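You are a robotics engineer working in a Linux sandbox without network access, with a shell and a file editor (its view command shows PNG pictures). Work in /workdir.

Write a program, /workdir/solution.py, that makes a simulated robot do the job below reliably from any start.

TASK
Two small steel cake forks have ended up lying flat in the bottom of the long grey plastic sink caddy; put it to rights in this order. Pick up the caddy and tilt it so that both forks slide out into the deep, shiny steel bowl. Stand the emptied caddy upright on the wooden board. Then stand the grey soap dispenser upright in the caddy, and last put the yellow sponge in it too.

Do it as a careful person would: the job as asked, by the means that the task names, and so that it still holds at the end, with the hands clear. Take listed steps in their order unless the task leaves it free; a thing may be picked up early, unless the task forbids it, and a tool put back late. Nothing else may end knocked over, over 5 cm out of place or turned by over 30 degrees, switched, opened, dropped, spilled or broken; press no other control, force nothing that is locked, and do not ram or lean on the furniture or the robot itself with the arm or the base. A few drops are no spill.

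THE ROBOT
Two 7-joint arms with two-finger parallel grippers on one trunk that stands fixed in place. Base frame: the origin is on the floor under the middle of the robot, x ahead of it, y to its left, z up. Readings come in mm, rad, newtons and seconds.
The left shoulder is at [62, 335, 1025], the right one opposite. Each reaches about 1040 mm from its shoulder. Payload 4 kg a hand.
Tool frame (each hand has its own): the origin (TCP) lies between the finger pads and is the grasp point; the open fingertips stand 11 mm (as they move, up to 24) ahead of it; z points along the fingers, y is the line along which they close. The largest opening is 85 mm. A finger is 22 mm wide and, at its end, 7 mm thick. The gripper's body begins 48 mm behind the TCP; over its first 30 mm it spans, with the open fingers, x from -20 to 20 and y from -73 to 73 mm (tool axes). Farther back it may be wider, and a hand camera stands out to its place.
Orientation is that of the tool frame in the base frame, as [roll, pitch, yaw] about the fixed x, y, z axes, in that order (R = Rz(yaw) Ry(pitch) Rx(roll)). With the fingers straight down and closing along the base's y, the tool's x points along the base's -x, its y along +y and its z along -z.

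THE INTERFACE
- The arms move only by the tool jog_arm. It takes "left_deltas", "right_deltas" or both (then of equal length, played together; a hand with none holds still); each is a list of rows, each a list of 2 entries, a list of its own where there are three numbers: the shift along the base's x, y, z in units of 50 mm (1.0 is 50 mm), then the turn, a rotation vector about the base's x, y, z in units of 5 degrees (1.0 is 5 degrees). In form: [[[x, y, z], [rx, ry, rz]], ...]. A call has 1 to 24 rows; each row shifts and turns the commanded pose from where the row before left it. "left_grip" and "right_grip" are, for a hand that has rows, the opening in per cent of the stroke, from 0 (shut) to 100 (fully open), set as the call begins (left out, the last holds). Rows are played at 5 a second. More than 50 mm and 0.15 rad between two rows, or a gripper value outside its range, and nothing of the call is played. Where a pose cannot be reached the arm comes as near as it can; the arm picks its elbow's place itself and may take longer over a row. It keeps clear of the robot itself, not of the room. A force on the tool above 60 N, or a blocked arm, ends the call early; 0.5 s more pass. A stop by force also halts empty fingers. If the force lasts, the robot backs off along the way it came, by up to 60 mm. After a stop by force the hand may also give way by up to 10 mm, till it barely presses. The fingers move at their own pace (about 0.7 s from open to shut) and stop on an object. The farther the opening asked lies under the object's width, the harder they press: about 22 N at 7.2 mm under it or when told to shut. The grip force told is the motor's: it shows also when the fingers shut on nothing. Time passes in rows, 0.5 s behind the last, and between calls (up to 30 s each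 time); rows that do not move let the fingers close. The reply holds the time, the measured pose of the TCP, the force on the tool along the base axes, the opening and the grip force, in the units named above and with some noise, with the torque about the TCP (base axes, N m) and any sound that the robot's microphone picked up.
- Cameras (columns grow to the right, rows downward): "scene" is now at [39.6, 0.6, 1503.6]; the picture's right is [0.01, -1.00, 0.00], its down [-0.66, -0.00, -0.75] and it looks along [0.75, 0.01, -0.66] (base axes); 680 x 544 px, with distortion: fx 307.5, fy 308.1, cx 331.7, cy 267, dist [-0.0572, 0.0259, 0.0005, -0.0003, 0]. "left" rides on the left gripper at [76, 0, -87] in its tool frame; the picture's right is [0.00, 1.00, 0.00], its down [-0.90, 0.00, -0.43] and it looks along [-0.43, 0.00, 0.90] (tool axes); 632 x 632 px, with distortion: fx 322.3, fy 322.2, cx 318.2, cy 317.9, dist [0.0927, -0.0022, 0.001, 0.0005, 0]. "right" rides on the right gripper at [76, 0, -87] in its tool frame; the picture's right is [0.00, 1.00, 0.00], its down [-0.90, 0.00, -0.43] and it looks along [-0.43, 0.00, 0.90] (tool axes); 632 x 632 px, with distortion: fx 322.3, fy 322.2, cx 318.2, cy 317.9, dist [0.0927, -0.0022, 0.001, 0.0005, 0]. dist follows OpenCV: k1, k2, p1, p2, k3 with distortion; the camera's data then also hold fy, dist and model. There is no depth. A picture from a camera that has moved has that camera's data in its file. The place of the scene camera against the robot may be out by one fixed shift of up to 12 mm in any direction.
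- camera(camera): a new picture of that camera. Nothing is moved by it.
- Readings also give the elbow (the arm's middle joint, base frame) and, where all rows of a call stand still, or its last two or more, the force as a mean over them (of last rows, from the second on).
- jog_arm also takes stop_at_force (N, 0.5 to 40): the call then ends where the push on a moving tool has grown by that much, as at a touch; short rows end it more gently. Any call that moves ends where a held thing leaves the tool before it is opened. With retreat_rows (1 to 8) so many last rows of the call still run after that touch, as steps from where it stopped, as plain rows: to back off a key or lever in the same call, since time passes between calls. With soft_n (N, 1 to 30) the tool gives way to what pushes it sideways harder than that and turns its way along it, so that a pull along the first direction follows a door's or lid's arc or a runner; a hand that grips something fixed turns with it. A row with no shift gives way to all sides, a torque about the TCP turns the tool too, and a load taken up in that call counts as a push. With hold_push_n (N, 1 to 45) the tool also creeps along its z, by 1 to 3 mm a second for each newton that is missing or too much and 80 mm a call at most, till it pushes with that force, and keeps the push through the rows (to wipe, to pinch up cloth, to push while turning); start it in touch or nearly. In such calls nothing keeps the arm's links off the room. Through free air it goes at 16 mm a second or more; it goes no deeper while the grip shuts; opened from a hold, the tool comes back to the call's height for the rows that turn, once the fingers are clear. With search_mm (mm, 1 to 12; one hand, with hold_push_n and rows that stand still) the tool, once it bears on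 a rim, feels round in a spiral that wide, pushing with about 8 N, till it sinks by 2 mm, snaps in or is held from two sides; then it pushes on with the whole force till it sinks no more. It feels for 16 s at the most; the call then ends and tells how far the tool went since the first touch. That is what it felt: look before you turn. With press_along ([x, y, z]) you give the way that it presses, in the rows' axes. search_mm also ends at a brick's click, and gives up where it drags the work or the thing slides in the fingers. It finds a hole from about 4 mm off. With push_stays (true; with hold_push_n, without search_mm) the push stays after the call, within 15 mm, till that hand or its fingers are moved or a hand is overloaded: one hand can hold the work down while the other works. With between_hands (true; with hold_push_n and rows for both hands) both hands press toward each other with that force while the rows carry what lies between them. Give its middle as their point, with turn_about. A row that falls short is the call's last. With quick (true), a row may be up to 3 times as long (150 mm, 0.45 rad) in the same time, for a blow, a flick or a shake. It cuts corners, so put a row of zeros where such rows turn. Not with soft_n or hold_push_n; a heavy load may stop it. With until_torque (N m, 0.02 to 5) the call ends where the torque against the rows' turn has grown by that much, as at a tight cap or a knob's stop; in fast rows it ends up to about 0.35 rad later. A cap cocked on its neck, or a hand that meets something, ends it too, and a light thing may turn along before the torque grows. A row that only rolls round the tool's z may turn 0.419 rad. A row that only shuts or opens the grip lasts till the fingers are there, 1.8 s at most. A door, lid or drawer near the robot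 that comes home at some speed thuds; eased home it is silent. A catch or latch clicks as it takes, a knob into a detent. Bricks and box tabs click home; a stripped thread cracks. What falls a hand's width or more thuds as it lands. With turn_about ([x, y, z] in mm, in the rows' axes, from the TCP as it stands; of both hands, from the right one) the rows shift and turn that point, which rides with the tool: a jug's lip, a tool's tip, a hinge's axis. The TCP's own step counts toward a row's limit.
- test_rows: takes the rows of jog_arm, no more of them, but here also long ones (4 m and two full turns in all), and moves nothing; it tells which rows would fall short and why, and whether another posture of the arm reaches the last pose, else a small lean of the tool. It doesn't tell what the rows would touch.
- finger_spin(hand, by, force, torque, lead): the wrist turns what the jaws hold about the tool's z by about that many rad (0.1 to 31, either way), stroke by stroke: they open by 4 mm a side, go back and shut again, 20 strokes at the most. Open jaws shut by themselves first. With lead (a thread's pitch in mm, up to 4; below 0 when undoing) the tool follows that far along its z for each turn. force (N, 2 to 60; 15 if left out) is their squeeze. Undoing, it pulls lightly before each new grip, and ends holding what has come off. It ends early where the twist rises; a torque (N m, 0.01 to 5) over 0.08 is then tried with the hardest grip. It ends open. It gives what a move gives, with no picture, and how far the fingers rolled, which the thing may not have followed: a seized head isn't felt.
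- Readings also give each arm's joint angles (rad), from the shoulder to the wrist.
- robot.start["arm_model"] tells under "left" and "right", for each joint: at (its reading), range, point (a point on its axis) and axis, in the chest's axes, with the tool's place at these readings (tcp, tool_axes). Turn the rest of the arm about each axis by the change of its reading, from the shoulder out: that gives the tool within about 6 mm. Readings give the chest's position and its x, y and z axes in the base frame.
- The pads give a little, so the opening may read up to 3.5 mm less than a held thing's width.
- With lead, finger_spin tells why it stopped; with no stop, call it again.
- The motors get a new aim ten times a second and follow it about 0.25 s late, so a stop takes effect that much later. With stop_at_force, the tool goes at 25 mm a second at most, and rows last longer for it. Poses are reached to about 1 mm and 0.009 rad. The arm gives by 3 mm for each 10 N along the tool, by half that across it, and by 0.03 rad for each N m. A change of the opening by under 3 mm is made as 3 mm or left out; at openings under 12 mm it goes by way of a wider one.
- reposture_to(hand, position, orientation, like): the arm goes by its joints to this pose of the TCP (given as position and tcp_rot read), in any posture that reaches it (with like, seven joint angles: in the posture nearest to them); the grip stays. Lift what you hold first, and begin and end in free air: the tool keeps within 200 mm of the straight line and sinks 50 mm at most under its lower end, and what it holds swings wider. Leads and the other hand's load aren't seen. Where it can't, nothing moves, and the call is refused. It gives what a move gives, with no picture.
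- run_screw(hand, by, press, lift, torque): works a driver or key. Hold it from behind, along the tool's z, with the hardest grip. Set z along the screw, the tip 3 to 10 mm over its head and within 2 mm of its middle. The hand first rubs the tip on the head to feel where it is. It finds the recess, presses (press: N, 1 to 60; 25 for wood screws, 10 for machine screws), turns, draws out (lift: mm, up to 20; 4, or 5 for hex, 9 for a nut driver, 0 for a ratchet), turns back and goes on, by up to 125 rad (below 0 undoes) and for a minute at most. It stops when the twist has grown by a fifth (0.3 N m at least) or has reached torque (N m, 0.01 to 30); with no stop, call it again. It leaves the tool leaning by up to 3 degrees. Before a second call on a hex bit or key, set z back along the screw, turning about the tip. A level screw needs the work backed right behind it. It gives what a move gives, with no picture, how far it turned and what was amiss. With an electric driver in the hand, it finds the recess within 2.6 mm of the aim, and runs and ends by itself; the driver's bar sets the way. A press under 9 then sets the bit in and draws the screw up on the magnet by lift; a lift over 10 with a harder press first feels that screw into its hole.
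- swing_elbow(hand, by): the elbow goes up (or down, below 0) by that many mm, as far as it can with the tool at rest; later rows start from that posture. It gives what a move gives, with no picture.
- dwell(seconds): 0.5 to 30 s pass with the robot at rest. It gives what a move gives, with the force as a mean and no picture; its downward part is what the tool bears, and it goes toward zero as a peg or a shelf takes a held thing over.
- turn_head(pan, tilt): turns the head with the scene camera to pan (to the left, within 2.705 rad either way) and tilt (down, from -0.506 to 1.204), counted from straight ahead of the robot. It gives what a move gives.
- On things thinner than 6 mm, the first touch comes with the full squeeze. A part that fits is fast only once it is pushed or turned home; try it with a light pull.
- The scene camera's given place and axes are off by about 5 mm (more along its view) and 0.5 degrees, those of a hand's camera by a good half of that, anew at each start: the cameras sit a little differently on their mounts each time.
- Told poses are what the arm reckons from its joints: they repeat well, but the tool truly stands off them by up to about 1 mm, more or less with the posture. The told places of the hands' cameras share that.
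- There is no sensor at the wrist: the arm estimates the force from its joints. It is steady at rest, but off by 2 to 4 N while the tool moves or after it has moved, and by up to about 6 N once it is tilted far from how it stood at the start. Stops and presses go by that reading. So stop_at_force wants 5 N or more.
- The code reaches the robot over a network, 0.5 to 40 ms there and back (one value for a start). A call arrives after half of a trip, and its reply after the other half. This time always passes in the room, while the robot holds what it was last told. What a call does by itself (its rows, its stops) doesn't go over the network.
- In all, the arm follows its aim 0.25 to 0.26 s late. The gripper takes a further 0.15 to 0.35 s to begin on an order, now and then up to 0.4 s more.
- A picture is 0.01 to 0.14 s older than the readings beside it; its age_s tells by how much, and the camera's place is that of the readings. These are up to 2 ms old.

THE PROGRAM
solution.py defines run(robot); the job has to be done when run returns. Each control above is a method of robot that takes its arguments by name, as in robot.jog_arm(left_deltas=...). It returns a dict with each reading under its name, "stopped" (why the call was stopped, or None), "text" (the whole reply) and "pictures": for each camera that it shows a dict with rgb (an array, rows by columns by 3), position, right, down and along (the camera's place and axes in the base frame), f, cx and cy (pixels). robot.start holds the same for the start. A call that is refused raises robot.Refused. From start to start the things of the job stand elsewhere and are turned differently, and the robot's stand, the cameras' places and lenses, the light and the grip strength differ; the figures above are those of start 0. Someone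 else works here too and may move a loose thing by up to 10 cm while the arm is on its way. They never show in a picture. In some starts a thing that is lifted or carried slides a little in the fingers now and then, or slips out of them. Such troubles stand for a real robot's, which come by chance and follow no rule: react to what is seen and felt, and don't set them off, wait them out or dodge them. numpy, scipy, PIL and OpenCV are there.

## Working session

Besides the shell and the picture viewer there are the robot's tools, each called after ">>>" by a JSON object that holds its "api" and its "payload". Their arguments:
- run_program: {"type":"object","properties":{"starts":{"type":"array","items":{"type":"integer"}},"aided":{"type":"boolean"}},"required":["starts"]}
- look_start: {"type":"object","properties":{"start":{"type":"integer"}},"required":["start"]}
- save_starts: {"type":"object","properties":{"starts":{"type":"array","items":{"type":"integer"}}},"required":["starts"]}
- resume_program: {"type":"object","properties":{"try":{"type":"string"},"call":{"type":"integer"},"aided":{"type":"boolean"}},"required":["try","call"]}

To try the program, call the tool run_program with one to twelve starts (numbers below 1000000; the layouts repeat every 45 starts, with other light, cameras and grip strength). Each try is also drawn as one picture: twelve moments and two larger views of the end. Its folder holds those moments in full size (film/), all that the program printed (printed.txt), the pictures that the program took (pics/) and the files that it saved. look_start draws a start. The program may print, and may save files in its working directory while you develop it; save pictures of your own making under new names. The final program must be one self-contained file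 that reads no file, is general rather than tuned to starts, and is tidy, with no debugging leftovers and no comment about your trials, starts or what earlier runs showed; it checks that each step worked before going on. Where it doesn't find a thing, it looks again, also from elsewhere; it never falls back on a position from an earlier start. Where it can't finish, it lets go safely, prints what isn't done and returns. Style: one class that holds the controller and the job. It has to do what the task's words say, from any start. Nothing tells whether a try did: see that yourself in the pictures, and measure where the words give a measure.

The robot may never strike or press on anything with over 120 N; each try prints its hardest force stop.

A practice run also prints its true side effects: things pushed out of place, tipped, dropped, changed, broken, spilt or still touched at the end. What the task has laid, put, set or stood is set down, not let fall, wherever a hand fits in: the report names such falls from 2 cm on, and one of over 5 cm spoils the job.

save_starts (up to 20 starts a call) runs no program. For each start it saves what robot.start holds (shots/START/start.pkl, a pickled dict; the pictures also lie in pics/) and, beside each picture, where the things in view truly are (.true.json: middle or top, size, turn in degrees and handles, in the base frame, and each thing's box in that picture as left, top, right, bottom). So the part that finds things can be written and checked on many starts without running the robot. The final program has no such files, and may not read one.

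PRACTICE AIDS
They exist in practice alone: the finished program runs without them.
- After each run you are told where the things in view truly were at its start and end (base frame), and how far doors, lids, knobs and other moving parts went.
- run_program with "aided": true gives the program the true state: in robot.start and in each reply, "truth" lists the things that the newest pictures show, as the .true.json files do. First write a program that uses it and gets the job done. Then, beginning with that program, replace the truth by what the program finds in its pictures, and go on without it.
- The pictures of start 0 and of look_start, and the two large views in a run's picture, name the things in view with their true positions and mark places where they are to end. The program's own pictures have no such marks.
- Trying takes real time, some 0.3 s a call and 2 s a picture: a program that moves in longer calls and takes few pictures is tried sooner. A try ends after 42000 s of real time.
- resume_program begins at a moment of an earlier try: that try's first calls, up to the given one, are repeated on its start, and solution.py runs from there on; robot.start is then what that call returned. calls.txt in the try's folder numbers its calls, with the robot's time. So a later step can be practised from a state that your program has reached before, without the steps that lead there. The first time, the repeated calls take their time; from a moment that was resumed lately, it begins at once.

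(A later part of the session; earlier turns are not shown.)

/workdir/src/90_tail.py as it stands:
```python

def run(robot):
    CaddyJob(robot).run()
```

```bash
cd /workdir && ls && wc -l src/* && cat build.sh && cat src/00_head.py
```

```text
build.sh
dev
pics
runs
shots
solution.py
src
start0
  246 src/00_head.py
  153 src/10_ctl.py
  280 src/20_plan.py
   34 src/30_aided.py
  268 src/40_job.py
    3 src/90_tail.py
   21 src/91_devtail.py
 1005 total
#!/bin/sh
cd /workdir/src
case $1 in
aided) cat 00_head.py 10_ctl.py 20_plan.py 30_aided.py 40_job.py 91_devtail.py ;;
dev) cat 00_head.py 05_view.py 10_ctl.py 20_plan.py 30_see.py 40_job.py 91_devtail.py ;;
final) cat 00_head.py 05_view.py 10_ctl.py 20_plan.py 30_see.py 40_job.py 90_tail.py ;;
esac > ../solution.py
"""Empty the sink caddy into the steel bowl, stand it on the board and stock it.

Lengths are in mm. A pose is a 4x4 matrix in the base frame; a thing's own frame
has its origin in the middle of its foot, x along its length and z up.
"""
import collections
import itertools

import cv2
import numpy as np
from scipy import ndimage, optimize
from scipy.spatial.transform import Rotation

HANDS = ("left", "right")
COUNTER = 900.0
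STROKE = 85.0

# Sizes of the things: length, width, height.
CADDY = (204.0, 90.0, 55.0)
CADDY_INSIDE = (188.0, 73.0)
CADDY_WALL = 6.0
BOARD = (190.0, 145.0, 12.0)
SPONGE = (52.0, 46.0, 30.0)
BOWL_RADIUS, BOWL_HEIGHT = 73.0, 111.0
BOTTLE_PROFILE = ((0.0, 28.0), (80.0, 28.0), (114.0, 12.0), (125.0, 12.0))  # height, radius

# What each thing fills, as upright blocks: x0, x1, y0, y1, z0, z1, corner radius.
SOLIDS = {
    "caddy": ((-102, 102, 36, 45, 0, 55, 0), (-102, 102, -45, -36, 0, 55, 0),
              (93, 102, -45, 45, 0, 55, 0), (-102, -93, -45, 45, 0, 55, 0),
              (-95, 95, -38, 38, 0, 9, 0)),
    "bowl": ((-60, 60, -60, 60, 0, 55, 60), (-75, 75, -75, 75, 55, 111, 75)),
    "board": ((-95, 95, -73, 73, 0, 12, 0),),
    "sponge": ((-26, 26, -23, 23, 0, 30, 0),),
    "dispenser": ((-28, 28, -28, 28, 0, 88, 28), (-22, 22, -22, 22, 88, 104, 22),
                  (-15, 15, -15, 15, 104, 146, 15), (-13, 47, -12, 12, 146, 162, 5)),
}

# The kitchen's fittings, in a frame at the inner corner of the counter's edge with x across
# the sink's run and y along it. Where that frame lies is measured anew from the pictures.
SINK = (268.0, 355.0, 180.0)  # x, y, radius
WORKTOP = ((0, 600, -600, 1200, 0, 900, 0), (-900, 600, -600, 0, 0, 900, 0))
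FITTINGS = (
    (580, 700, -700, 1200, 0, 2500, 0), (-900, 700, -700, -575, 0, 2500, 0),  # walls
    (265, 600, -600, 315, 1372, 2500, 0), (-900, 600, -600, -278, 1372, 2500, 0),  # wall units
    (235, 600, -600, 315, 1480, 2500, 0), (-900, 600, -600, -250, 1480, 2500, 0),  # their handles
    (-560, 360, -600, -410, 1090, 1400, 0),  # shelf
    (272, 600, -385, 10, 900, 1025, 15), (305, 420, -120, -5, 900, 1100, 40),  # rack, spoons
    (140, 272, -440, -308, 900, 1065, 66),  # stacked bowls
    (-270, -20, -490, -303, 900, 1035, 30), (-395, -319, -288, -212, 900, 1030, 38),  # glasses
    (-570, -355, -560, -255, 900, 1125, 40),  # jug
    (-695, -580, -295, -178, 900, 965, 57),  # cup and saucer
    (478, 528, 352, 404, 900, 1200, 25), (300, 520, 360, 402, 1110, 1215, 20),  # tap
    (298, 345, 362, 408, 1040, 1130, 23),  # spout
    (480, 516, 305, 360, 938, 974, 5), (404, 500, 298, 319, 950, 976, 8),  # lever
    (410, 580, 560, 740, 900, 1150, 80), (20, 240, 590, 830, 900, 960, 30),  # plant, cloth
    (0, 600, 800, 1200, 900, 1000, 0), (90, 330, 880, 1200, 900, 1120, 50),  # hob, pot
)
UNSEEN = ((0, 600, -600, 600, 900, 1065, 0), (-600, 600, -600, 0, 900, 1065, 0))
SURVEY = ((110, -70, 930), (-130, -130, 920), (400, 150, 950),  # points to look at, in this order
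          (180, 120, 930), (120, -230, 920), (-330, -110, 920), (270, 360, 900), (60, 400, 900))
TRUNK = ((-150, 115, -400, 400, 0, 900, 20), (-130, 110, -110, 110, 900, 1620, 90))

# Openings of the fingers for each thing: to come with, to squeeze it, and the least that shows
# that it is held; then by how much they open to let it go.
Hold = collections.namedtuple("Hold", "wide squeeze least release")
HOLDS = {"caddy": Hold(30, 0, 2.5, 22), "dispenser": Hold(76, 0, 17, 18), "sponge": Hold(80, 33, 25, 12)}
STANDOFF = 100.0  # how far back along the fingers a grasp begins and ends
CARRY_HEIGHTS = (75, 150, 215)
POUR_TILTS = (78, 88, 98, 108, 118)
POUR_BACK = 88.0  # the end of the caddy's floor stays this far short of the bowl's middle
POUR_GAP = 12.0
DISPENSER_SEAT = 54.0  # from the middle of the caddy
WRIST, WRIST_REACH = 310.0, 730.0  # the wrist joint: behind the TCP, and at most from the shoulder
UNFIT = 100.0  # a plan that costs this much collides or is out of reach


class GiveUp(Exception):
    """A step cannot be finished."""


class Mishap(Exception):
    """An attempt went wrong, but the step can be tried again."""


def pose(position=(0, 0, 0), yaw=0.0, pitch=0.0, roll=0.0):
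    """Poses from positions and angles in degrees; the arguments broadcast."""
    position = np.asarray(position, float)
    angles = np.stack(np.broadcast_arrays(roll, pitch, yaw, position[..., 0])[:3], -1)
    out = np.zeros(angles.shape[:-1] + (4, 4))
    turns = Rotation.from_euler("xyz", angles.reshape(-1, 3), degrees=True).as_matrix()
    out[..., :3, :3] = turns.reshape(angles.shape + (3,))
    out[..., :3, 3] = position
    out[..., 3, 3] = 1
    return out


def tool_pose(position, heading, lean):
    """A hand leaning from the vertical toward a heading; its camera is on the heading's side."""
    return pose(position, heading, -np.asarray(lean, float), 180.0)


def inverse(poses):
    return np.linalg.inv(poses)


def apply(poses, points):
    """Points (k, 3) given in the frames of poses (..., 4, 4), as (..., k, 3)."""
    return np.asarray(points, float) @ poses[..., :3, :3].swapaxes(-1, -2) + poses[..., None, :3, 3]


def shifted(poses, shift):
    out = np.array(poses)
    out[..., :3, 3] += shift
    return out


def yaw_of(poses):
    return np.degrees(np.arctan2(poses[..., 1, 0], poses[..., 0, 0]))


def tilt_of(poses):
    return np.degrees(np.arccos(np.clip(poses[..., 2, 2], -1, 1)))


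def turn_between(a, b):
    """Rotation vectors, about the base's axes, that take the poses a to the poses b."""
    turn = b[..., :3, :3] @ a[..., :3, :3].swapaxes(-1, -2)
    return Rotation.from_matrix(turn.reshape(-1, 3, 3)).as_rotvec().reshape(turn.shape[:-1])


def glide(a, b, steps, long_way=False):
    """The poses (..., steps, 4, 4) after a, up to b, shifting and turning evenly."""
    a, b = np.broadcast_arrays(a, b)
    turn = turn_between(a, b)
    angle = np.linalg.norm(turn, axis=-1, keepdims=True) + 1e-9
    turn = turn * np.where(np.asarray(long_way)[..., None], 1 - 2 * np.pi / angle, 1)
    share = np.arange(1, steps + 1)[:, None] / steps
    part = turn[..., None, :] * share
    turns = Rotation.from_rotvec(part.reshape(-1, 3)).as_matrix().reshape(part.shape + (3,))
    out = np.repeat(a[..., None, :, :], steps, -3)
    out[..., :3, :3] = turns @ out[..., :3, :3]
    out[..., :3, 3] += (b - a)[..., None, :3, 3] * share
    return out


def combinations(*choices):
    """All combinations of the choices, as one array for each of them."""
    return np.array(list(itertools.product(*choices)), float).T


def blocks(frame, bounds):
    """Rows of x, y, cosine, sine, half length, half width, corner radius, bottom, top."""
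    bounds = np.array(bounds, float)
    middle = apply(frame, np.c_[bounds[:, 0:2].mean(1), bounds[:, 2:4].mean(1), bounds[:, 4]])
    yaw = np.full(len(bounds), np.radians(yaw_of(frame)))
    return np.c_[middle[:, :2], np.cos(yaw), np.sin(yaw), np.diff(bounds[:, 0:2]) / 2,
                 np.diff(bounds[:, 2:4]) / 2, bounds[:, 6], bounds[:, 4:6] + frame[2, 3]]


def clearance(centres, radii, obstacles):
    """The smallest gap between spheres (n, k, 3) and blocks, for each of the n."""
    gap = np.full(len(centres), 200.0)
    low, high = centres.min(0) - radii[:, None], centres.max(0) + radii[:, None]
    for x, y, cos, sin, long, wide, corner, bottom, top in obstacles:
        reach = np.abs([[cos, sin], [sin, cos]]) @ (long, wide)
        near = ((low < (x + reach[0] + 60, y + reach[1] + 60, top + 60))
                & (high > (x - reach[0] - 60, y - reach[1] - 60, bottom - 60))).all(1)
        if not near.any():
            continue
        dx, dy, z = np.moveaxis(centres[:, near] - (x, y, 0), -1, 0)
        u = np.abs(dx * cos + dy * sin) - long + corner
        v = np.abs(dy * cos - dx * sin) - wide + corner
        flat = np.hypot(u.clip(0), v.clip(0)) + np.maximum(u, v).clip(None, 0) - corner
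        high_by = np.maximum(bottom - z, z - top)
        away = np.hypot(flat.clip(0), high_by.clip(0)) + np.maximum(flat, high_by).clip(None, 0)
        gap = np.minimum(gap, (away - radii[near]).min(1))
    return gap


def fingertip(opening):
    """How far the fingertips stand ahead of the TCP."""
    return np.sqrt(57.1 ** 2 - (opening / 2 - 4.9) ** 2) - 32.0


def hand_spheres(opening):
    """Spheres (x, y, z, radius) in the tool frame that cover the hand and its camera."""
    tip, half = fingertip(opening), opening / 2
    spheres = [(0, 0, -68, 20), (0, 0, -112, 42), (0, 0, -155, 45), (0, 0, -205, 47),
               (0, 0, -255, 48), (0, 0, -308, 60), (83, 0, -98, 27), (58, 0, -155, 22)]
    for side in (-1, 1):
        spheres += [(x, side * (half + 3.5), tip - back, 3.8)
                    for x in (-7.5, 7.5) for back in (3.5, 14, 25)]
        spheres += [(x, side * (half + 7), tip - 36, 7) for x in (-6, 6)]
        spheres += [(0, side * (half + 13), tip - 52, 15), (0, side * 25, -68, 20),
                    (0, side * (46 + opening / 7), -66, 17), (0, side * 50, -86, 18),
                    (58, side * 30, -155, 20)]
    return np.array(spheres, float)


def load_spheres(name):
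    """Spheres (x, y, z, radius) in a thing's frame that outline it while it is carried."""
    if name == "caddy":
        return np.c_[combinations((-92, -46, 0, 46, 92), (-35, 35), (10, 45)).T, np.full(20, 10.0)]
    if name == "sponge":
        return np.c_[combinations((-22, 22), (-19, 19), (4, 26)).T, np.full(8, 4.0)]
    return np.array([(0, 0, 18, 28), (0, 0, 70, 28), (0, 0, 112, 18), (0, 0, 152, 13),
                     (34, 0, 152, 13)], float)


def width_between_pads(name, grips):
    if name == "sponge":
        return np.abs(grips[..., 1, :3]).round() @ SPONGE - 3
    return np.full(grips.shape[:-2], CADDY_WALL if name == "caddy" else 2 * BOTTLE_PROFILE[0][1])


def lowest(places, name):
    spheres = load_spheres(name)
    if name == "dispenser":
        return np.minimum(places[..., 2, 3], apply(places, spheres[:, :3])[..., 2].min(-1) - 18)
    return (apply(places, spheres[:, :3])[..., 2] - spheres[:, 3]).min(-1)


def raised(places, name, floor):
    """The places, moved up or down until the thing's lowest point is at the floor."""
    return shifted(places, (floor - lowest(places, name))[..., None] * (0, 0, 1))


def penalty(gap, comfortable):
    """Nothing for a comfortable gap, rising as it narrows, unfit once it is gone."""
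    return np.where(gap < 0, UNFIT - gap, 10 * (1 - gap / comfortable).clip(0) ** 2)


def cheapest(cost, count):
    order = np.argsort(cost)[:count]
    return order[cost[order] < UNFIT]


def backed(tools, distance):
    return tools @ pose((0, 0, -distance))


def best_of_each(cost, groups, count):
    """Indices of the lowest costs within each of some equal runs."""
    cost = cost.reshape(groups, -1)
    return (np.argsort(cost, axis=1)[:, :count] + cost.shape[1] * np.arange(groups)[:, None]).ravel()
```

```bash
cd /workdir && cat src/10_ctl.py
```

```text
class CaddyJob:
    """Controller of the two arms and the job that they do."""

    def __init__(self, robot):
        self.robot = robot
        self.state = robot.start
        self.arms = {hand: self.read_arm(hand) for hand in HANDS}
        self.rests = {}
        self.random = np.random.default_rng(0)
        self.room = None
        self.things = {}
        self.end_costs = (0.0, 0.0)
        self.poured = False
        self.held = None  # name, hand and the thing's pose in the tool frame

    # ------------------------------------------------------------------ readings and moves

    def call(self, control, **arguments):
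        reply = getattr(self.robot, control)(**arguments)
        if "left_position" in reply:
            self.state = reply
        return reply

    def tool(self, hand):
        roll, pitch, yaw = np.degrees(self.state[hand + "_tcp_rot"])
        return pose(self.state[hand + "_position"], yaw, pitch, roll)

    def joints(self, hand):
        return np.array(self.state[hand + "_joint angles"], float)

    def opening(self, hand):
        return float(np.clip(self.state[hand + "_grip_width"], 0, STROKE))

    @staticmethod
    def rows(start, path, stride, sweep):
        """Rows that follow a path of poses, each at most stride mm and sweep rad long."""
        path = np.concatenate([start[None], path.reshape(-1, 4, 4)])
        lengths = np.maximum(np.linalg.norm(np.diff(path[:, :3, 3], axis=0), axis=1) / stride,
                             np.linalg.norm(turn_between(path[:-1], path[1:]), axis=1) / sweep)
        fine = np.concatenate([path[:1]] + [glide(a, b, 16) for a, b in zip(path, path[1:])])
        along = np.r_[0, np.cumsum(np.repeat(lengths / 16 + 1e-9, 16))]
        marks = np.linspace(0, along[-1], int(along[-1]) + 2)
        index = np.interp(marks, along, np.arange(len(fine)))
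        first = index.astype(int).clip(0, len(fine) - 2)
        share = (index - first)[:, None]
        stops = fine[first]
        stops[:, :3, :3] = Rotation.from_rotvec(
            turn_between(stops, fine[first + 1]) * share).as_matrix() @ stops[:, :3, :3]
        stops[:, :3, 3] += (fine[first + 1] - fine[first])[:, :3, 3] * share
        return np.stack([np.diff(stops[:, :3, 3], axis=0) / 50,
                         np.degrees(turn_between(stops[:-1], stops[1:])) / 5], 1).tolist()

    def follow(self, hand, path, stride=30.0, sweep=0.1, **options):
        """Moves a hand along a path; tells whether it came to the end."""
        rows = self.rows(self.tool(hand), path, stride, sweep)
        for first in range(0, len(rows), 24):
            reply = self.call("jog_arm", **{hand + "_deltas": rows[first:first + 24]}, **options)
            if reply["stopped"] or "out of reach" in reply["text"]:
                break
        return self.is_at(hand, path.reshape(-1, 4, 4)[-1])

    def is_at(self, hand, goal):
        tool = self.tool(hand)
        return (np.linalg.norm(tool[:3, 3] - goal[:3, 3]) < 5
                and np.linalg.norm(turn_between(tool, goal)) < 0.04)

    def grip(self, hand, opening):
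        still = [[[0, 0, 0], [0, 0, 0]]] * 4
        self.call("jog_arm", **{hand + "_deltas": still, hand + "_grip": 100 * opening / STROKE})
        return self.opening(hand)

    # -------------------------------------------------------------------------- kinematics

    def read_arm(self, hand):
        model = self.robot.start["arm_model"][hand]
        chest = pose(self.robot.start["chest position"])
        chest[:3, :3] = np.transpose(self.robot.start["chest axes"])
        tool = pose(model["tcp"])
        tool[:3, :3] = Rotation.from_matrix(np.transpose(model["tool_axes"])).as_matrix()
        axes = np.array(model["axis"]) @ chest[:3, :3].T
        axes /= np.linalg.norm(axes, axis=1, keepdims=True)
        return {"at": np.array(model["at"]), "range": np.array(model["range"]), "axes": axes,
                "cross": np.cross(np.eye(3), axes[:, None]), "tool": chest @ tool,
                "points": apply(chest, model["point"])}

    def forward(self, hand, q):
        """Tool poses, joint places and joint axes for the postures q (n, 7)."""
        arm = self.arms[hand]
        frame = np.tile(np.eye(4), (len(q), 1, 1))
        step = frame.copy()
        points, axes = [], []
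        for angle, point, axis, cross in zip((q - arm["at"]).T[..., None, None],
                                             arm["points"], arm["axes"], arm["cross"]):
            points.append(frame[:, :3, :3] @ point + frame[:, :3, 3])
            axes.append(frame[:, :3, :3] @ axis)
            turn = np.eye(3) + np.sin(angle) * cross + (1 - np.cos(angle)) * (cross @ cross)
            step[:, :3, :3], step[:, :3, 3] = turn, point - turn @ point
            frame = frame @ step
        return frame @ arm["tool"], np.stack(points, 1), np.stack(axes, 1)

    def solve(self, hand, q, goals, rounds):
        """Postures near q that reach the goals, and by how many mm each misses."""
        low, high = self.arms[hand]["range"].T
        for turn in range(rounds + 1):
            tools, points, axes = self.forward(hand, q)
            error = np.c_[(goals - tools)[:, :3, 3] / 400, turn_between(tools, goals)]
            if turn == rounds:
                return q, 400 * np.linalg.norm(error, axis=1)
            moves = np.concatenate([np.cross(axes, tools[:, None, :3, 3] - points) / 400, axes], 2)
            gram = moves.swapaxes(1, 2) @ moves + 1e-3 * np.eye(6)
            change = (moves @ np.linalg.solve(gram, error[..., None]))[..., 0]
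            change *= 0.5 / np.abs(change).max(1, keepdims=True).clip(0.5)
            q = (q + change).clip(low, high)

    def postures(self, hand, goals):
        """Several elbow-up postures for each goal: the goals' indices and the postures."""
        arm = self.arms[hand]
        shoulder = arm["points"][1]
        wrists = backed(goals, WRIST)[:, :3, 3] - shoulder
        within = np.flatnonzero(np.linalg.norm(wrists, axis=1) < WRIST_REACH)
        bearing = np.arctan2(wrists[within, 1], wrists[within, 0]) * arm["axes"][0, 2]
        swivel, flip = combinations((-0.8, 0, 0.8), (-1, 1))
        seeds = np.zeros((len(within), len(flip), 7))
        seeds[..., 0] = bearing[:, None] + swivel
        seeds[..., 1], seeds[..., 2], seeds[..., 3] = 0.5, swivel * self.handedness(hand), 1.3
        seeds[..., 5] = 0.7 * flip
        index = np.repeat(within, len(flip))
        if not len(index):
            return index, np.zeros((0, 7))
        q = seeds.reshape(-1, 7)
        for _ in range(3):
            tools, _, axes = self.forward(hand, q)
            spin = (turn_between(tools, goals[index]) * axes[:, 6]).sum(1)
            q[:, 6] = (q[:, 6] + spin + np.pi) % (2 * np.pi) - np.pi
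            q, miss = self.solve(hand, q, goals[index], 6)
        return index[miss < 1], q[miss < 1]

    def handedness(self, hand):
        arm = self.arms[hand]
        upper_arm = arm["points"][3] - arm["points"][1]
        return -np.sign(arm["axes"][0, 2] * (arm["axes"][2] @ upper_arm))

    def body(self, hand, q, opening):
        """Centres (n, k, 3) and radii of spheres that cover an arm from above its shoulder on."""
        tools, points, _ = self.forward(hand, q)
        shoulder, elbow, wrist = points[:, 1:2], points[:, 3:4], points[:, 5:6]
        upper = shoulder + (elbow - shoulder) * np.linspace(0.45, 1, 5)[:, None]
        fore = elbow + (wrist - elbow) * np.linspace(0.2, 0.8, 4)[:, None]
        spheres = hand_spheres(opening)
        return (np.concatenate([upper, fore, apply(tools, spheres[:, :3])], 1),
                np.r_[[58.0] * 5, [52.0] * 4, spheres[:, 3]])
```

```bash
cd /workdir && cat src/20_plan.py
```

```text
    # ---------------------------------------------------------------------------- planning

    def surroundings(self, hand):
        """The blocks of everything that stays put while this hand works."""
        other = HANDS[hand == "left"]
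        centres, radii = self.body(other, self.joints(other)[None], self.opening(other))
        bulky = [(x - r, x + r, y - r, y + r, z - r, z + r, r)
                 for (x, y, z), r in zip(centres[0], radii + 10) if r > 24]
        unseen = UNSEEN if len(self.things) < len(SOLIDS) else ()
        return np.concatenate([blocks(self.room, FITTINGS + unseen), blocks(pose(), [*TRUNK, *bulky])])

    def crowding(self, centres, radii, fixed, near=(), absent=()):
        """The cost of an arm's spheres for coming close to the room or to things.

        They may come as close as they like to the things in near; those in absent are left out.
        """
        worktop, bulky = blocks(self.room, WORKTOP), radii > 10
        cost = penalty(clearance(centres[:, bulky], radii[bulky], worktop) - 6, 30)
        cost += penalty(clearance(centres[:, ~bulky], radii[~bulky], worktop) - 1, 3)
        cost += penalty(clearance(centres, radii, fixed), 40)
        for name, place in self.things.items():
            if name not in absent:
                gap = clearance(centres, radii, blocks(place, SOLIDS[name]))
                cost += penalty(gap + 1, 6) if name in near else penalty(gap, 30)
        return cost

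    def strain(self, hand, q, opening, fixed, load=None, near=(), absent=()):
        """The cost of postures; load is a carried thing's name and its poses in the tool frame."""
        centres, radii = self.body(hand, q, opening)
        low, high = self.arms[hand]["range"].T
        cost = penalty(np.minimum(q - low, high - q).min(1) - 0.04, 0.4)
        cost += penalty(q[:, 3] - 0.3, 0.4) + penalty(centres[:, 4, 2] - 1120, 120)
        if load:
            spheres = load_spheres(load[0])
            carried = apply(self.forward(hand, q)[0] @ load[1], spheres[:, :3])
            absent = (*absent, load[0])
            cost += penalty(clearance(carried, spheres[:, 3], fixed) + 12, 50)
            for name in set(self.things) - {*absent, *near}:
                solid = blocks(self.things[name], SOLIDS[name])
                cost += penalty(clearance(carried, spheres[:, 3], solid) + 3, 45)
        return cost + self.crowding(centres, radii, fixed, near, absent)

    def trace(self, hand, q, paths, opening, load=None, cost=0.0, **scene):
        """Follows paths (n, t, 4, 4) in thought; gives the last postures and the costs so far."""
        q, total = q.copy(), np.zeros(len(q)) + cost
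        fixed = self.surroundings(hand)
        for goals in paths.swapaxes(0, 1):
            live = np.flatnonzero(total < UNFIT)
            if not len(live):
                break
            q[live], miss = self.solve(hand, q[live], goals[live], 2)
            carried = load and (load[0], np.broadcast_to(load[1], (len(q), 4, 4))[live])
            cost = self.strain(hand, q[live], opening, fixed, carried, **scene)
            total[live] += np.where((cost >= UNFIT) | (miss > 3), UNFIT, cost / 5)
        return q, total

    def routes(self, hand, goal):
        """Ways through joint space from here to a posture, the best first."""
        here, opening = self.joints(hand), self.opening(hand)
        low, high = self.arms[hand]["range"].T
        fixed = self.surroundings(hand)
        share = np.linspace(0, 1, 11)[:, None]
        for spread, count in ((0.0, 1), (0.3, 150), (0.6, 400)):
            middle = self.random.uniform(0.2, 0.8, (count, 1)) * (goal - here) + here
            middle = (middle + spread * self.random.normal(size=(count, 7))).clip(low + 0.1, high - 0.1)
            steps = np.concatenate([here + (middle - here)[:, None] * share,
                                    middle[:, None] + (goal - middle)[:, None] * share], 1)
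            costs = self.strain(hand, steps.reshape(-1, 7), opening, fixed).reshape(count, -1)
            easiest = np.maximum(np.minimum.accumulate(costs, axis=1), costs[:, -1:])
            length = np.linalg.norm(np.diff(steps, axis=1), axis=2).sum(1)
            cost = 1.5 * (costs - easiest).max(1) + length + (costs >= UNFIT).sum(1)
            for best in cheapest(cost, 2):
                if spread == 0 and cost[best] - length[best] < 2:
                    yield [goal]
                elif spread:
                    yield [middle[best], goal]

    def travel(self, hand, goal, opening=None):
        """Takes an empty hand through free air to a posture; tells whether it got there."""
        if opening is not None and abs(self.opening(hand) - opening) > 3:
            self.grip(hand, opening)
        for _ in range(3):
            route = next(self.routes(hand, goal), None)
            if route is None:
                return False
            if all(self.swing(hand, stop) for stop in route):
                return True
        return False

    def swing(self, hand, goal):
        """Goes straight through joint space, in legs so short that the arm takes no other way."""
        here = self.joints(hand)
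        legs = int(np.abs(goal - here)[:6].max() / 0.7) + 1
        for stop in np.linspace(here, goal, legs + 1)[1:]:
            tool = self.forward(hand, stop[None])[0][0]
            try:
                reply = self.call("reposture_to", hand=hand, position=tool[:3, 3].tolist(),
                                  orientation=Rotation.from_matrix(tool[:3, :3]).as_euler("xyz").tolist(),
                                  like=stop.tolist())
            except self.robot.Refused:
                return False
            if reply["stopped"]:
                return False
        return np.abs(self.joints(hand) - goal).max() < 0.5

    def go_to_best(self, hands, tools, extra):
        """Takes one of the hands to whichever of some poses is easiest; gives that hand or None."""
        options = []
        for hand in hands:
            index, q = self.postures(hand, tools)
            if len(index):
                cost = self.strain(hand, q, self.opening(hand), self.surroundings(hand)) + extra[index]
                cost += 0.7 * np.linalg.norm(q - self.joints(hand), axis=1)
                options += [(cost[best], hand, q[best]) for best in cheapest(cost, 3)]
        for _, hand, q in sorted(options, key=lambda option: option[0]):
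            if self.travel(hand, q):
                return hand
        return None

    def rest(self, hand):
        """Takes a hand up and aside, open, with its camera facing the work."""
        if hand in self.rests and self.is_at(hand, self.rests[hand]):
            return
        if self.opening(hand) < STROKE - 5:
            self.grip(hand, STROKE)
        x, y, z = combinations((300, 380, 460), (360, 440), (1240, 1300))
        places = np.c_[x, y * (1 if hand == "left" else -1), z]
        dx, dy, dz = (apply(self.room, SURVEY[:1]) - places).T
        lean = np.degrees(np.arctan2(np.hypot(dx, dy), -dz)).clip(None, 50)
        if self.go_to_best([hand], tool_pose(places, np.degrees(np.arctan2(dy, dx)), lean), x / 100):
            self.rests[hand] = self.tool(hand)

    def plan_grasp(self, name, grasps, liking, opening, onward):
        """Chooses hand, posture and grasp (a tool pose in the thing's frame) for a whole errand.

        onward(hand, postures, tool poses, the thing's poses in the tool) prices what follows.
        """
        options = []
        for hand in HANDS:
            tools = self.things[name] @ grasps
            index, first = self.postures(hand, backed(tools, STANDOFF))
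            if not len(index):
                continue
            tools = tools[index]
            q, cost = self.trace(hand, first, glide(backed(tools, STANDOFF), tools, 5), opening,
                                 near=(name,))
            cost += liking[index]
            ranked = cheapest(cost, len(cost))
            kinds = np.c_[index, np.round(q[:, 2] / 0.8), np.sign(q[:, 5]), np.round(q[:, 6] / 3)][ranked]
            keep = ranked[np.sort(np.unique(kinds, axis=0, return_index=True)[1])][:24]
            if len(keep):
                rest = onward(hand, q[keep], tools[keep], grasps[index[keep]])
                options += [(total, hand, first[k], grasps[index[k]])
                            for k, total in zip(keep, cost[keep] + rest) if total < UNFIT]
        return sorted(options, key=lambda option: option[0])

    def carrying(self, hand, name, begins, ends, floors, long_way, inward):
        """Paths of a thing: up from where it begins, across, and to an end that is in the air.

        On its way it swings in toward the shoulder by inward mm, where the arm has more room.
        """
        lifted = raised(begins, name, np.maximum(floors, lowest(begins, name)))
        across = glide(lifted, ends, 14, long_way == 1)
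        toward = (self.arms[hand]["points"][1] - across[..., :3, 3]) * (1, 1, 0)
        bow = inward[:, None] * np.sin(np.linspace(0, np.pi, 15)[1:])
        across = shifted(across, toward * (bow / np.linalg.norm(toward, axis=-1))[..., None])
        heights = np.linspace(lowest(lifted, name), lowest(ends, name), 15).T[:, 1:]
        angle = np.linalg.norm(turn_between(begins, ends), axis=1)
        effort = 0.7 * np.where(long_way, 2 * np.pi - angle, angle) + inward / 60
        effort += UNFIT * long_way * (angle < 1.8)
        return np.concatenate([glide(begins, lifted, 3), raised(across, name, heights)], 1), effort

    def plan_delivery(self, hand, q, tools, grips, name, goals=None):
        """For each start, the cheapest way to carry a thing to one of the goals and let go.

        Gives the costs and the tool's paths; their last three poses lower the thing.
        """
        width = width_between_pads(name, grips).max()
        wide = width + HOLDS[name].release
        spheres = hand_spheres(wide)
        goals, liking, near = goals or self.goals(name, grips)
        goals = np.broadcast_to(goals, (len(q), *goals.shape[-3:]))
        liking = np.broadcast_to(liking, goals.shape[:2])
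        ends = (goals @ inverse(grips)[:, None]).reshape(-1, 4, 4)
        reach = np.linalg.norm(backed(ends, WRIST)[:, :3, 3] - self.arms[hand]["points"][1], axis=1)
        rough = self.crowding(apply(ends, spheres[:, :3]), spheres[:, 3], self.surroundings(hand),
                              near, (name,)) + penalty(WRIST_REACH - reach, 90) + penalty(reach - 270, 120)
        rough += 0.7 * np.linalg.norm(turn_between(np.repeat(tools, goals.shape[1], 0), ends), axis=1)
        count = min(goals.shape[1], max(6, 48 // len(q)))
        chosen = np.argsort(rough.reshape(len(q), -1) + liking, axis=1)[:, :count]
        start, rank, rise, long_way, inward = combinations(
            range(len(q)), range(count), CARRY_HEIGHTS, (0, 1), (0, 120)).astype(int)
        goal = start, chosen[start, rank]
        above = raised(goals[goal], name, np.maximum(COUNTER + rise, lowest(goals[goal], name) + 75))
        places, effort = self.carrying(hand, name, (tools @ grips)[start], above, COUNTER + rise,
                                       long_way, inward)
        paths = np.concatenate([places, glide(above, goals[goal], 3)], 1) @ inverse(grips)[start, None]
        load = (name, grips[start])
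        q, cost = self.trace(hand, q[start], paths[:, :-3], width, load, cost=effort // UNFIT * UNFIT)
        q, cost = self.trace(hand, q, paths[:, -3:], width, load, cost, near=near)
        away = glide(paths[:, -1], backed(paths[:, -1], STANDOFF), 5)
        _, cost = self.trace(hand, q, np.concatenate([paths[:, -1:], away], 1), wide, None, cost,
                             near=near, absent=(name,))
        cost += liking[goal] + effort + rise / 100
        best = best_of_each(cost, len(chosen), 1)
        return cost[best], paths[best]

    def pouring_poses(self, heading, tilts):
        """Poses of the caddy with its lower end over the near side of the bowl's mouth."""
        bowl = self.things["bowl"][:3, 3]
        hinge = pose(bowl, np.asarray(heading, float)[..., None]) @ pose((-POUR_BACK, 0, 0), 0, tilts)
        places = hinge @ pose((CADDY_WALL - CADDY[0] / 2, 0, -CADDY_WALL))
        return raised(places, "caddy", bowl[2] + BOWL_HEIGHT + POUR_GAP)

    def plan_pour(self, hand, q, tools, grips):
        """For each start, the cheapest way to pour and then to reach the board.

        Gives the costs, the tool's paths to the start of the pour and the pour's headings.
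        """
        starts = len(q)
        start, heading, long_way, inward = combinations(
            range(starts), range(0, 360, 15), (0, 1), (0, 120)).astype(int)
        begins, pours = (tools @ grips)[start], self.pouring_poses(heading, POUR_TILTS)
        places, effort = self.carrying(hand, "caddy", begins, pours[:, 0],
                                       lowest(pours[:, 0], "caddy") + 8, long_way, inward)
        spills = tilt_of(places).max(1) > np.maximum(POUR_TILTS[0], tilt_of(begins)) + 3
        paths = np.concatenate([places, pours[:, 1:]], 1) @ inverse(grips)[start, None]
        reach = np.linalg.norm(backed(paths, WRIST)[..., :3, 3] - self.arms[hand]["points"][1], axis=-1)
        hopeless = spills | (effort >= UNFIT) | (reach.max(1) > WRIST_REACH)
        q, cost = self.trace(hand, q[start], paths, CADDY_WALL, ("caddy", grips[start]),
                             UNFIT * hopeless)
        cost += effort
        keep = best_of_each(cost, starts, max(1, 12 // starts))
        cost[keep] += self.plan_delivery(hand, q[keep], paths[keep, -1], grips[start[keep]], "caddy")[0]
        best = keep[best_of_each(cost[keep], starts, 1)]
        return cost[best], paths[best, :1 - len(POUR_TILTS)], heading[best]

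    def grasps(self, name):
        """Tool poses in a thing's frame by which it can be taken, and a cost for each."""
        if name == "caddy":
            end, side, lean, flipped = combinations((0, 180), (-1, 1), (15, 25, 35, 45), (0, 1))
            angle = np.radians(lean)
            height = CADDY[2] - np.minimum(48 * np.cos(angle) - 20 * np.sin(angle) - 10, 12)
            wall = np.array(CADDY[:2]) / 2 - CADDY_WALL / 2 - 1
            turn = pose(yaw=180 * flipped)
            by_side = tool_pose(np.c_[0 * side - 55, side * wall[1], height], 0, lean) @ turn
            by_end = tool_pose(np.c_[0 * side - wall[0], 0 * side, height], 90 * side, lean) @ turn
            liking = 0.04 * np.abs(lean - 30) + 3 * flipped
            return (np.concatenate([pose(yaw=end) @ by_side, pose(yaw=end) @ by_end]),
                    np.r_[liking, liking + 5])
        if name == "dispenser":
            height, heading, lean = combinations((72, 124), range(0, 360, 10), (40, 50, 60, 70, 80))
            return (tool_pose(np.c_[0 * height, 0 * height, height], heading, lean),
                    0.005 * (lean - 65) ** 2 + 30 * (height > 100))
        side, skew, lean = combinations(range(0, 360, 90), (-15, 0, 15), (-25, -12, 0, 12, 24, 36, 46, 56))
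        return tool_pose((0, 0, 30), side + skew, lean), 0.08 * np.abs(lean - 5) + 0.4 * np.abs(skew)

    def goals(self, name, grips):
        """Where a thing may end, a cost for each place, and what the hand comes near there."""
        if name == "caddy":
            yaw = np.arange(0, 360, 15)
            return (self.things["board"] @ pose((0, 0, BOARD[2]), yaw),
                    12 * np.abs(np.sin(np.radians(yaw))), ("board",))
        caddy = self.things["caddy"]
        if name == "dispenser":
            end, yaw = combinations((-1, 1), range(0, 360, 15))
            inward = (-end * np.cos(np.radians(yaw))).clip(0)
            return (caddy @ pose(np.c_[DISPENSER_SEAT * end, 0 * end, 0 * end + CADDY_WALL], yaw),
                    3 * inward + np.where(end > 0, *self.end_costs), ("caddy", "board"))
        end = -np.sign((inverse(caddy) @ self.things["dispenser"])[0, 3])
        along, heading, lean, roll = combinations(
            (30, 40, 50), range(0, 360, 90), (-12, 0, 12, 24, 36), (-10, 0, 10))
        places = caddy @ tool_pose((0, 0, 0), heading, lean) @ pose(roll=roll) @ grips[:, None]
        middles = apply(caddy, np.c_[along * end, 0 * along, 0 * along])
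        places = shifted(places, middles - apply(places, [(0, 0, SPONGE[2] / 2)])[..., 0, :])
        corners = apply(inverse(caddy) @ places, load_spheres(name)[:, :3])
        room = np.min(np.array(CADDY_INSIDE) / 2 - np.abs(corners[..., :2]), axis=(-1, -2)) - 4
        slope = np.degrees(np.arccos(np.abs(places[..., 2, :3]).max(-1).clip(None, 1)))
        return (raised(places, name, caddy[2, 3] + CADDY_WALL + 2),
                0.05 * np.abs(along - 44) + 0.2 * slope + penalty(room, 10), ("caddy", "board", "dispenser"))
```

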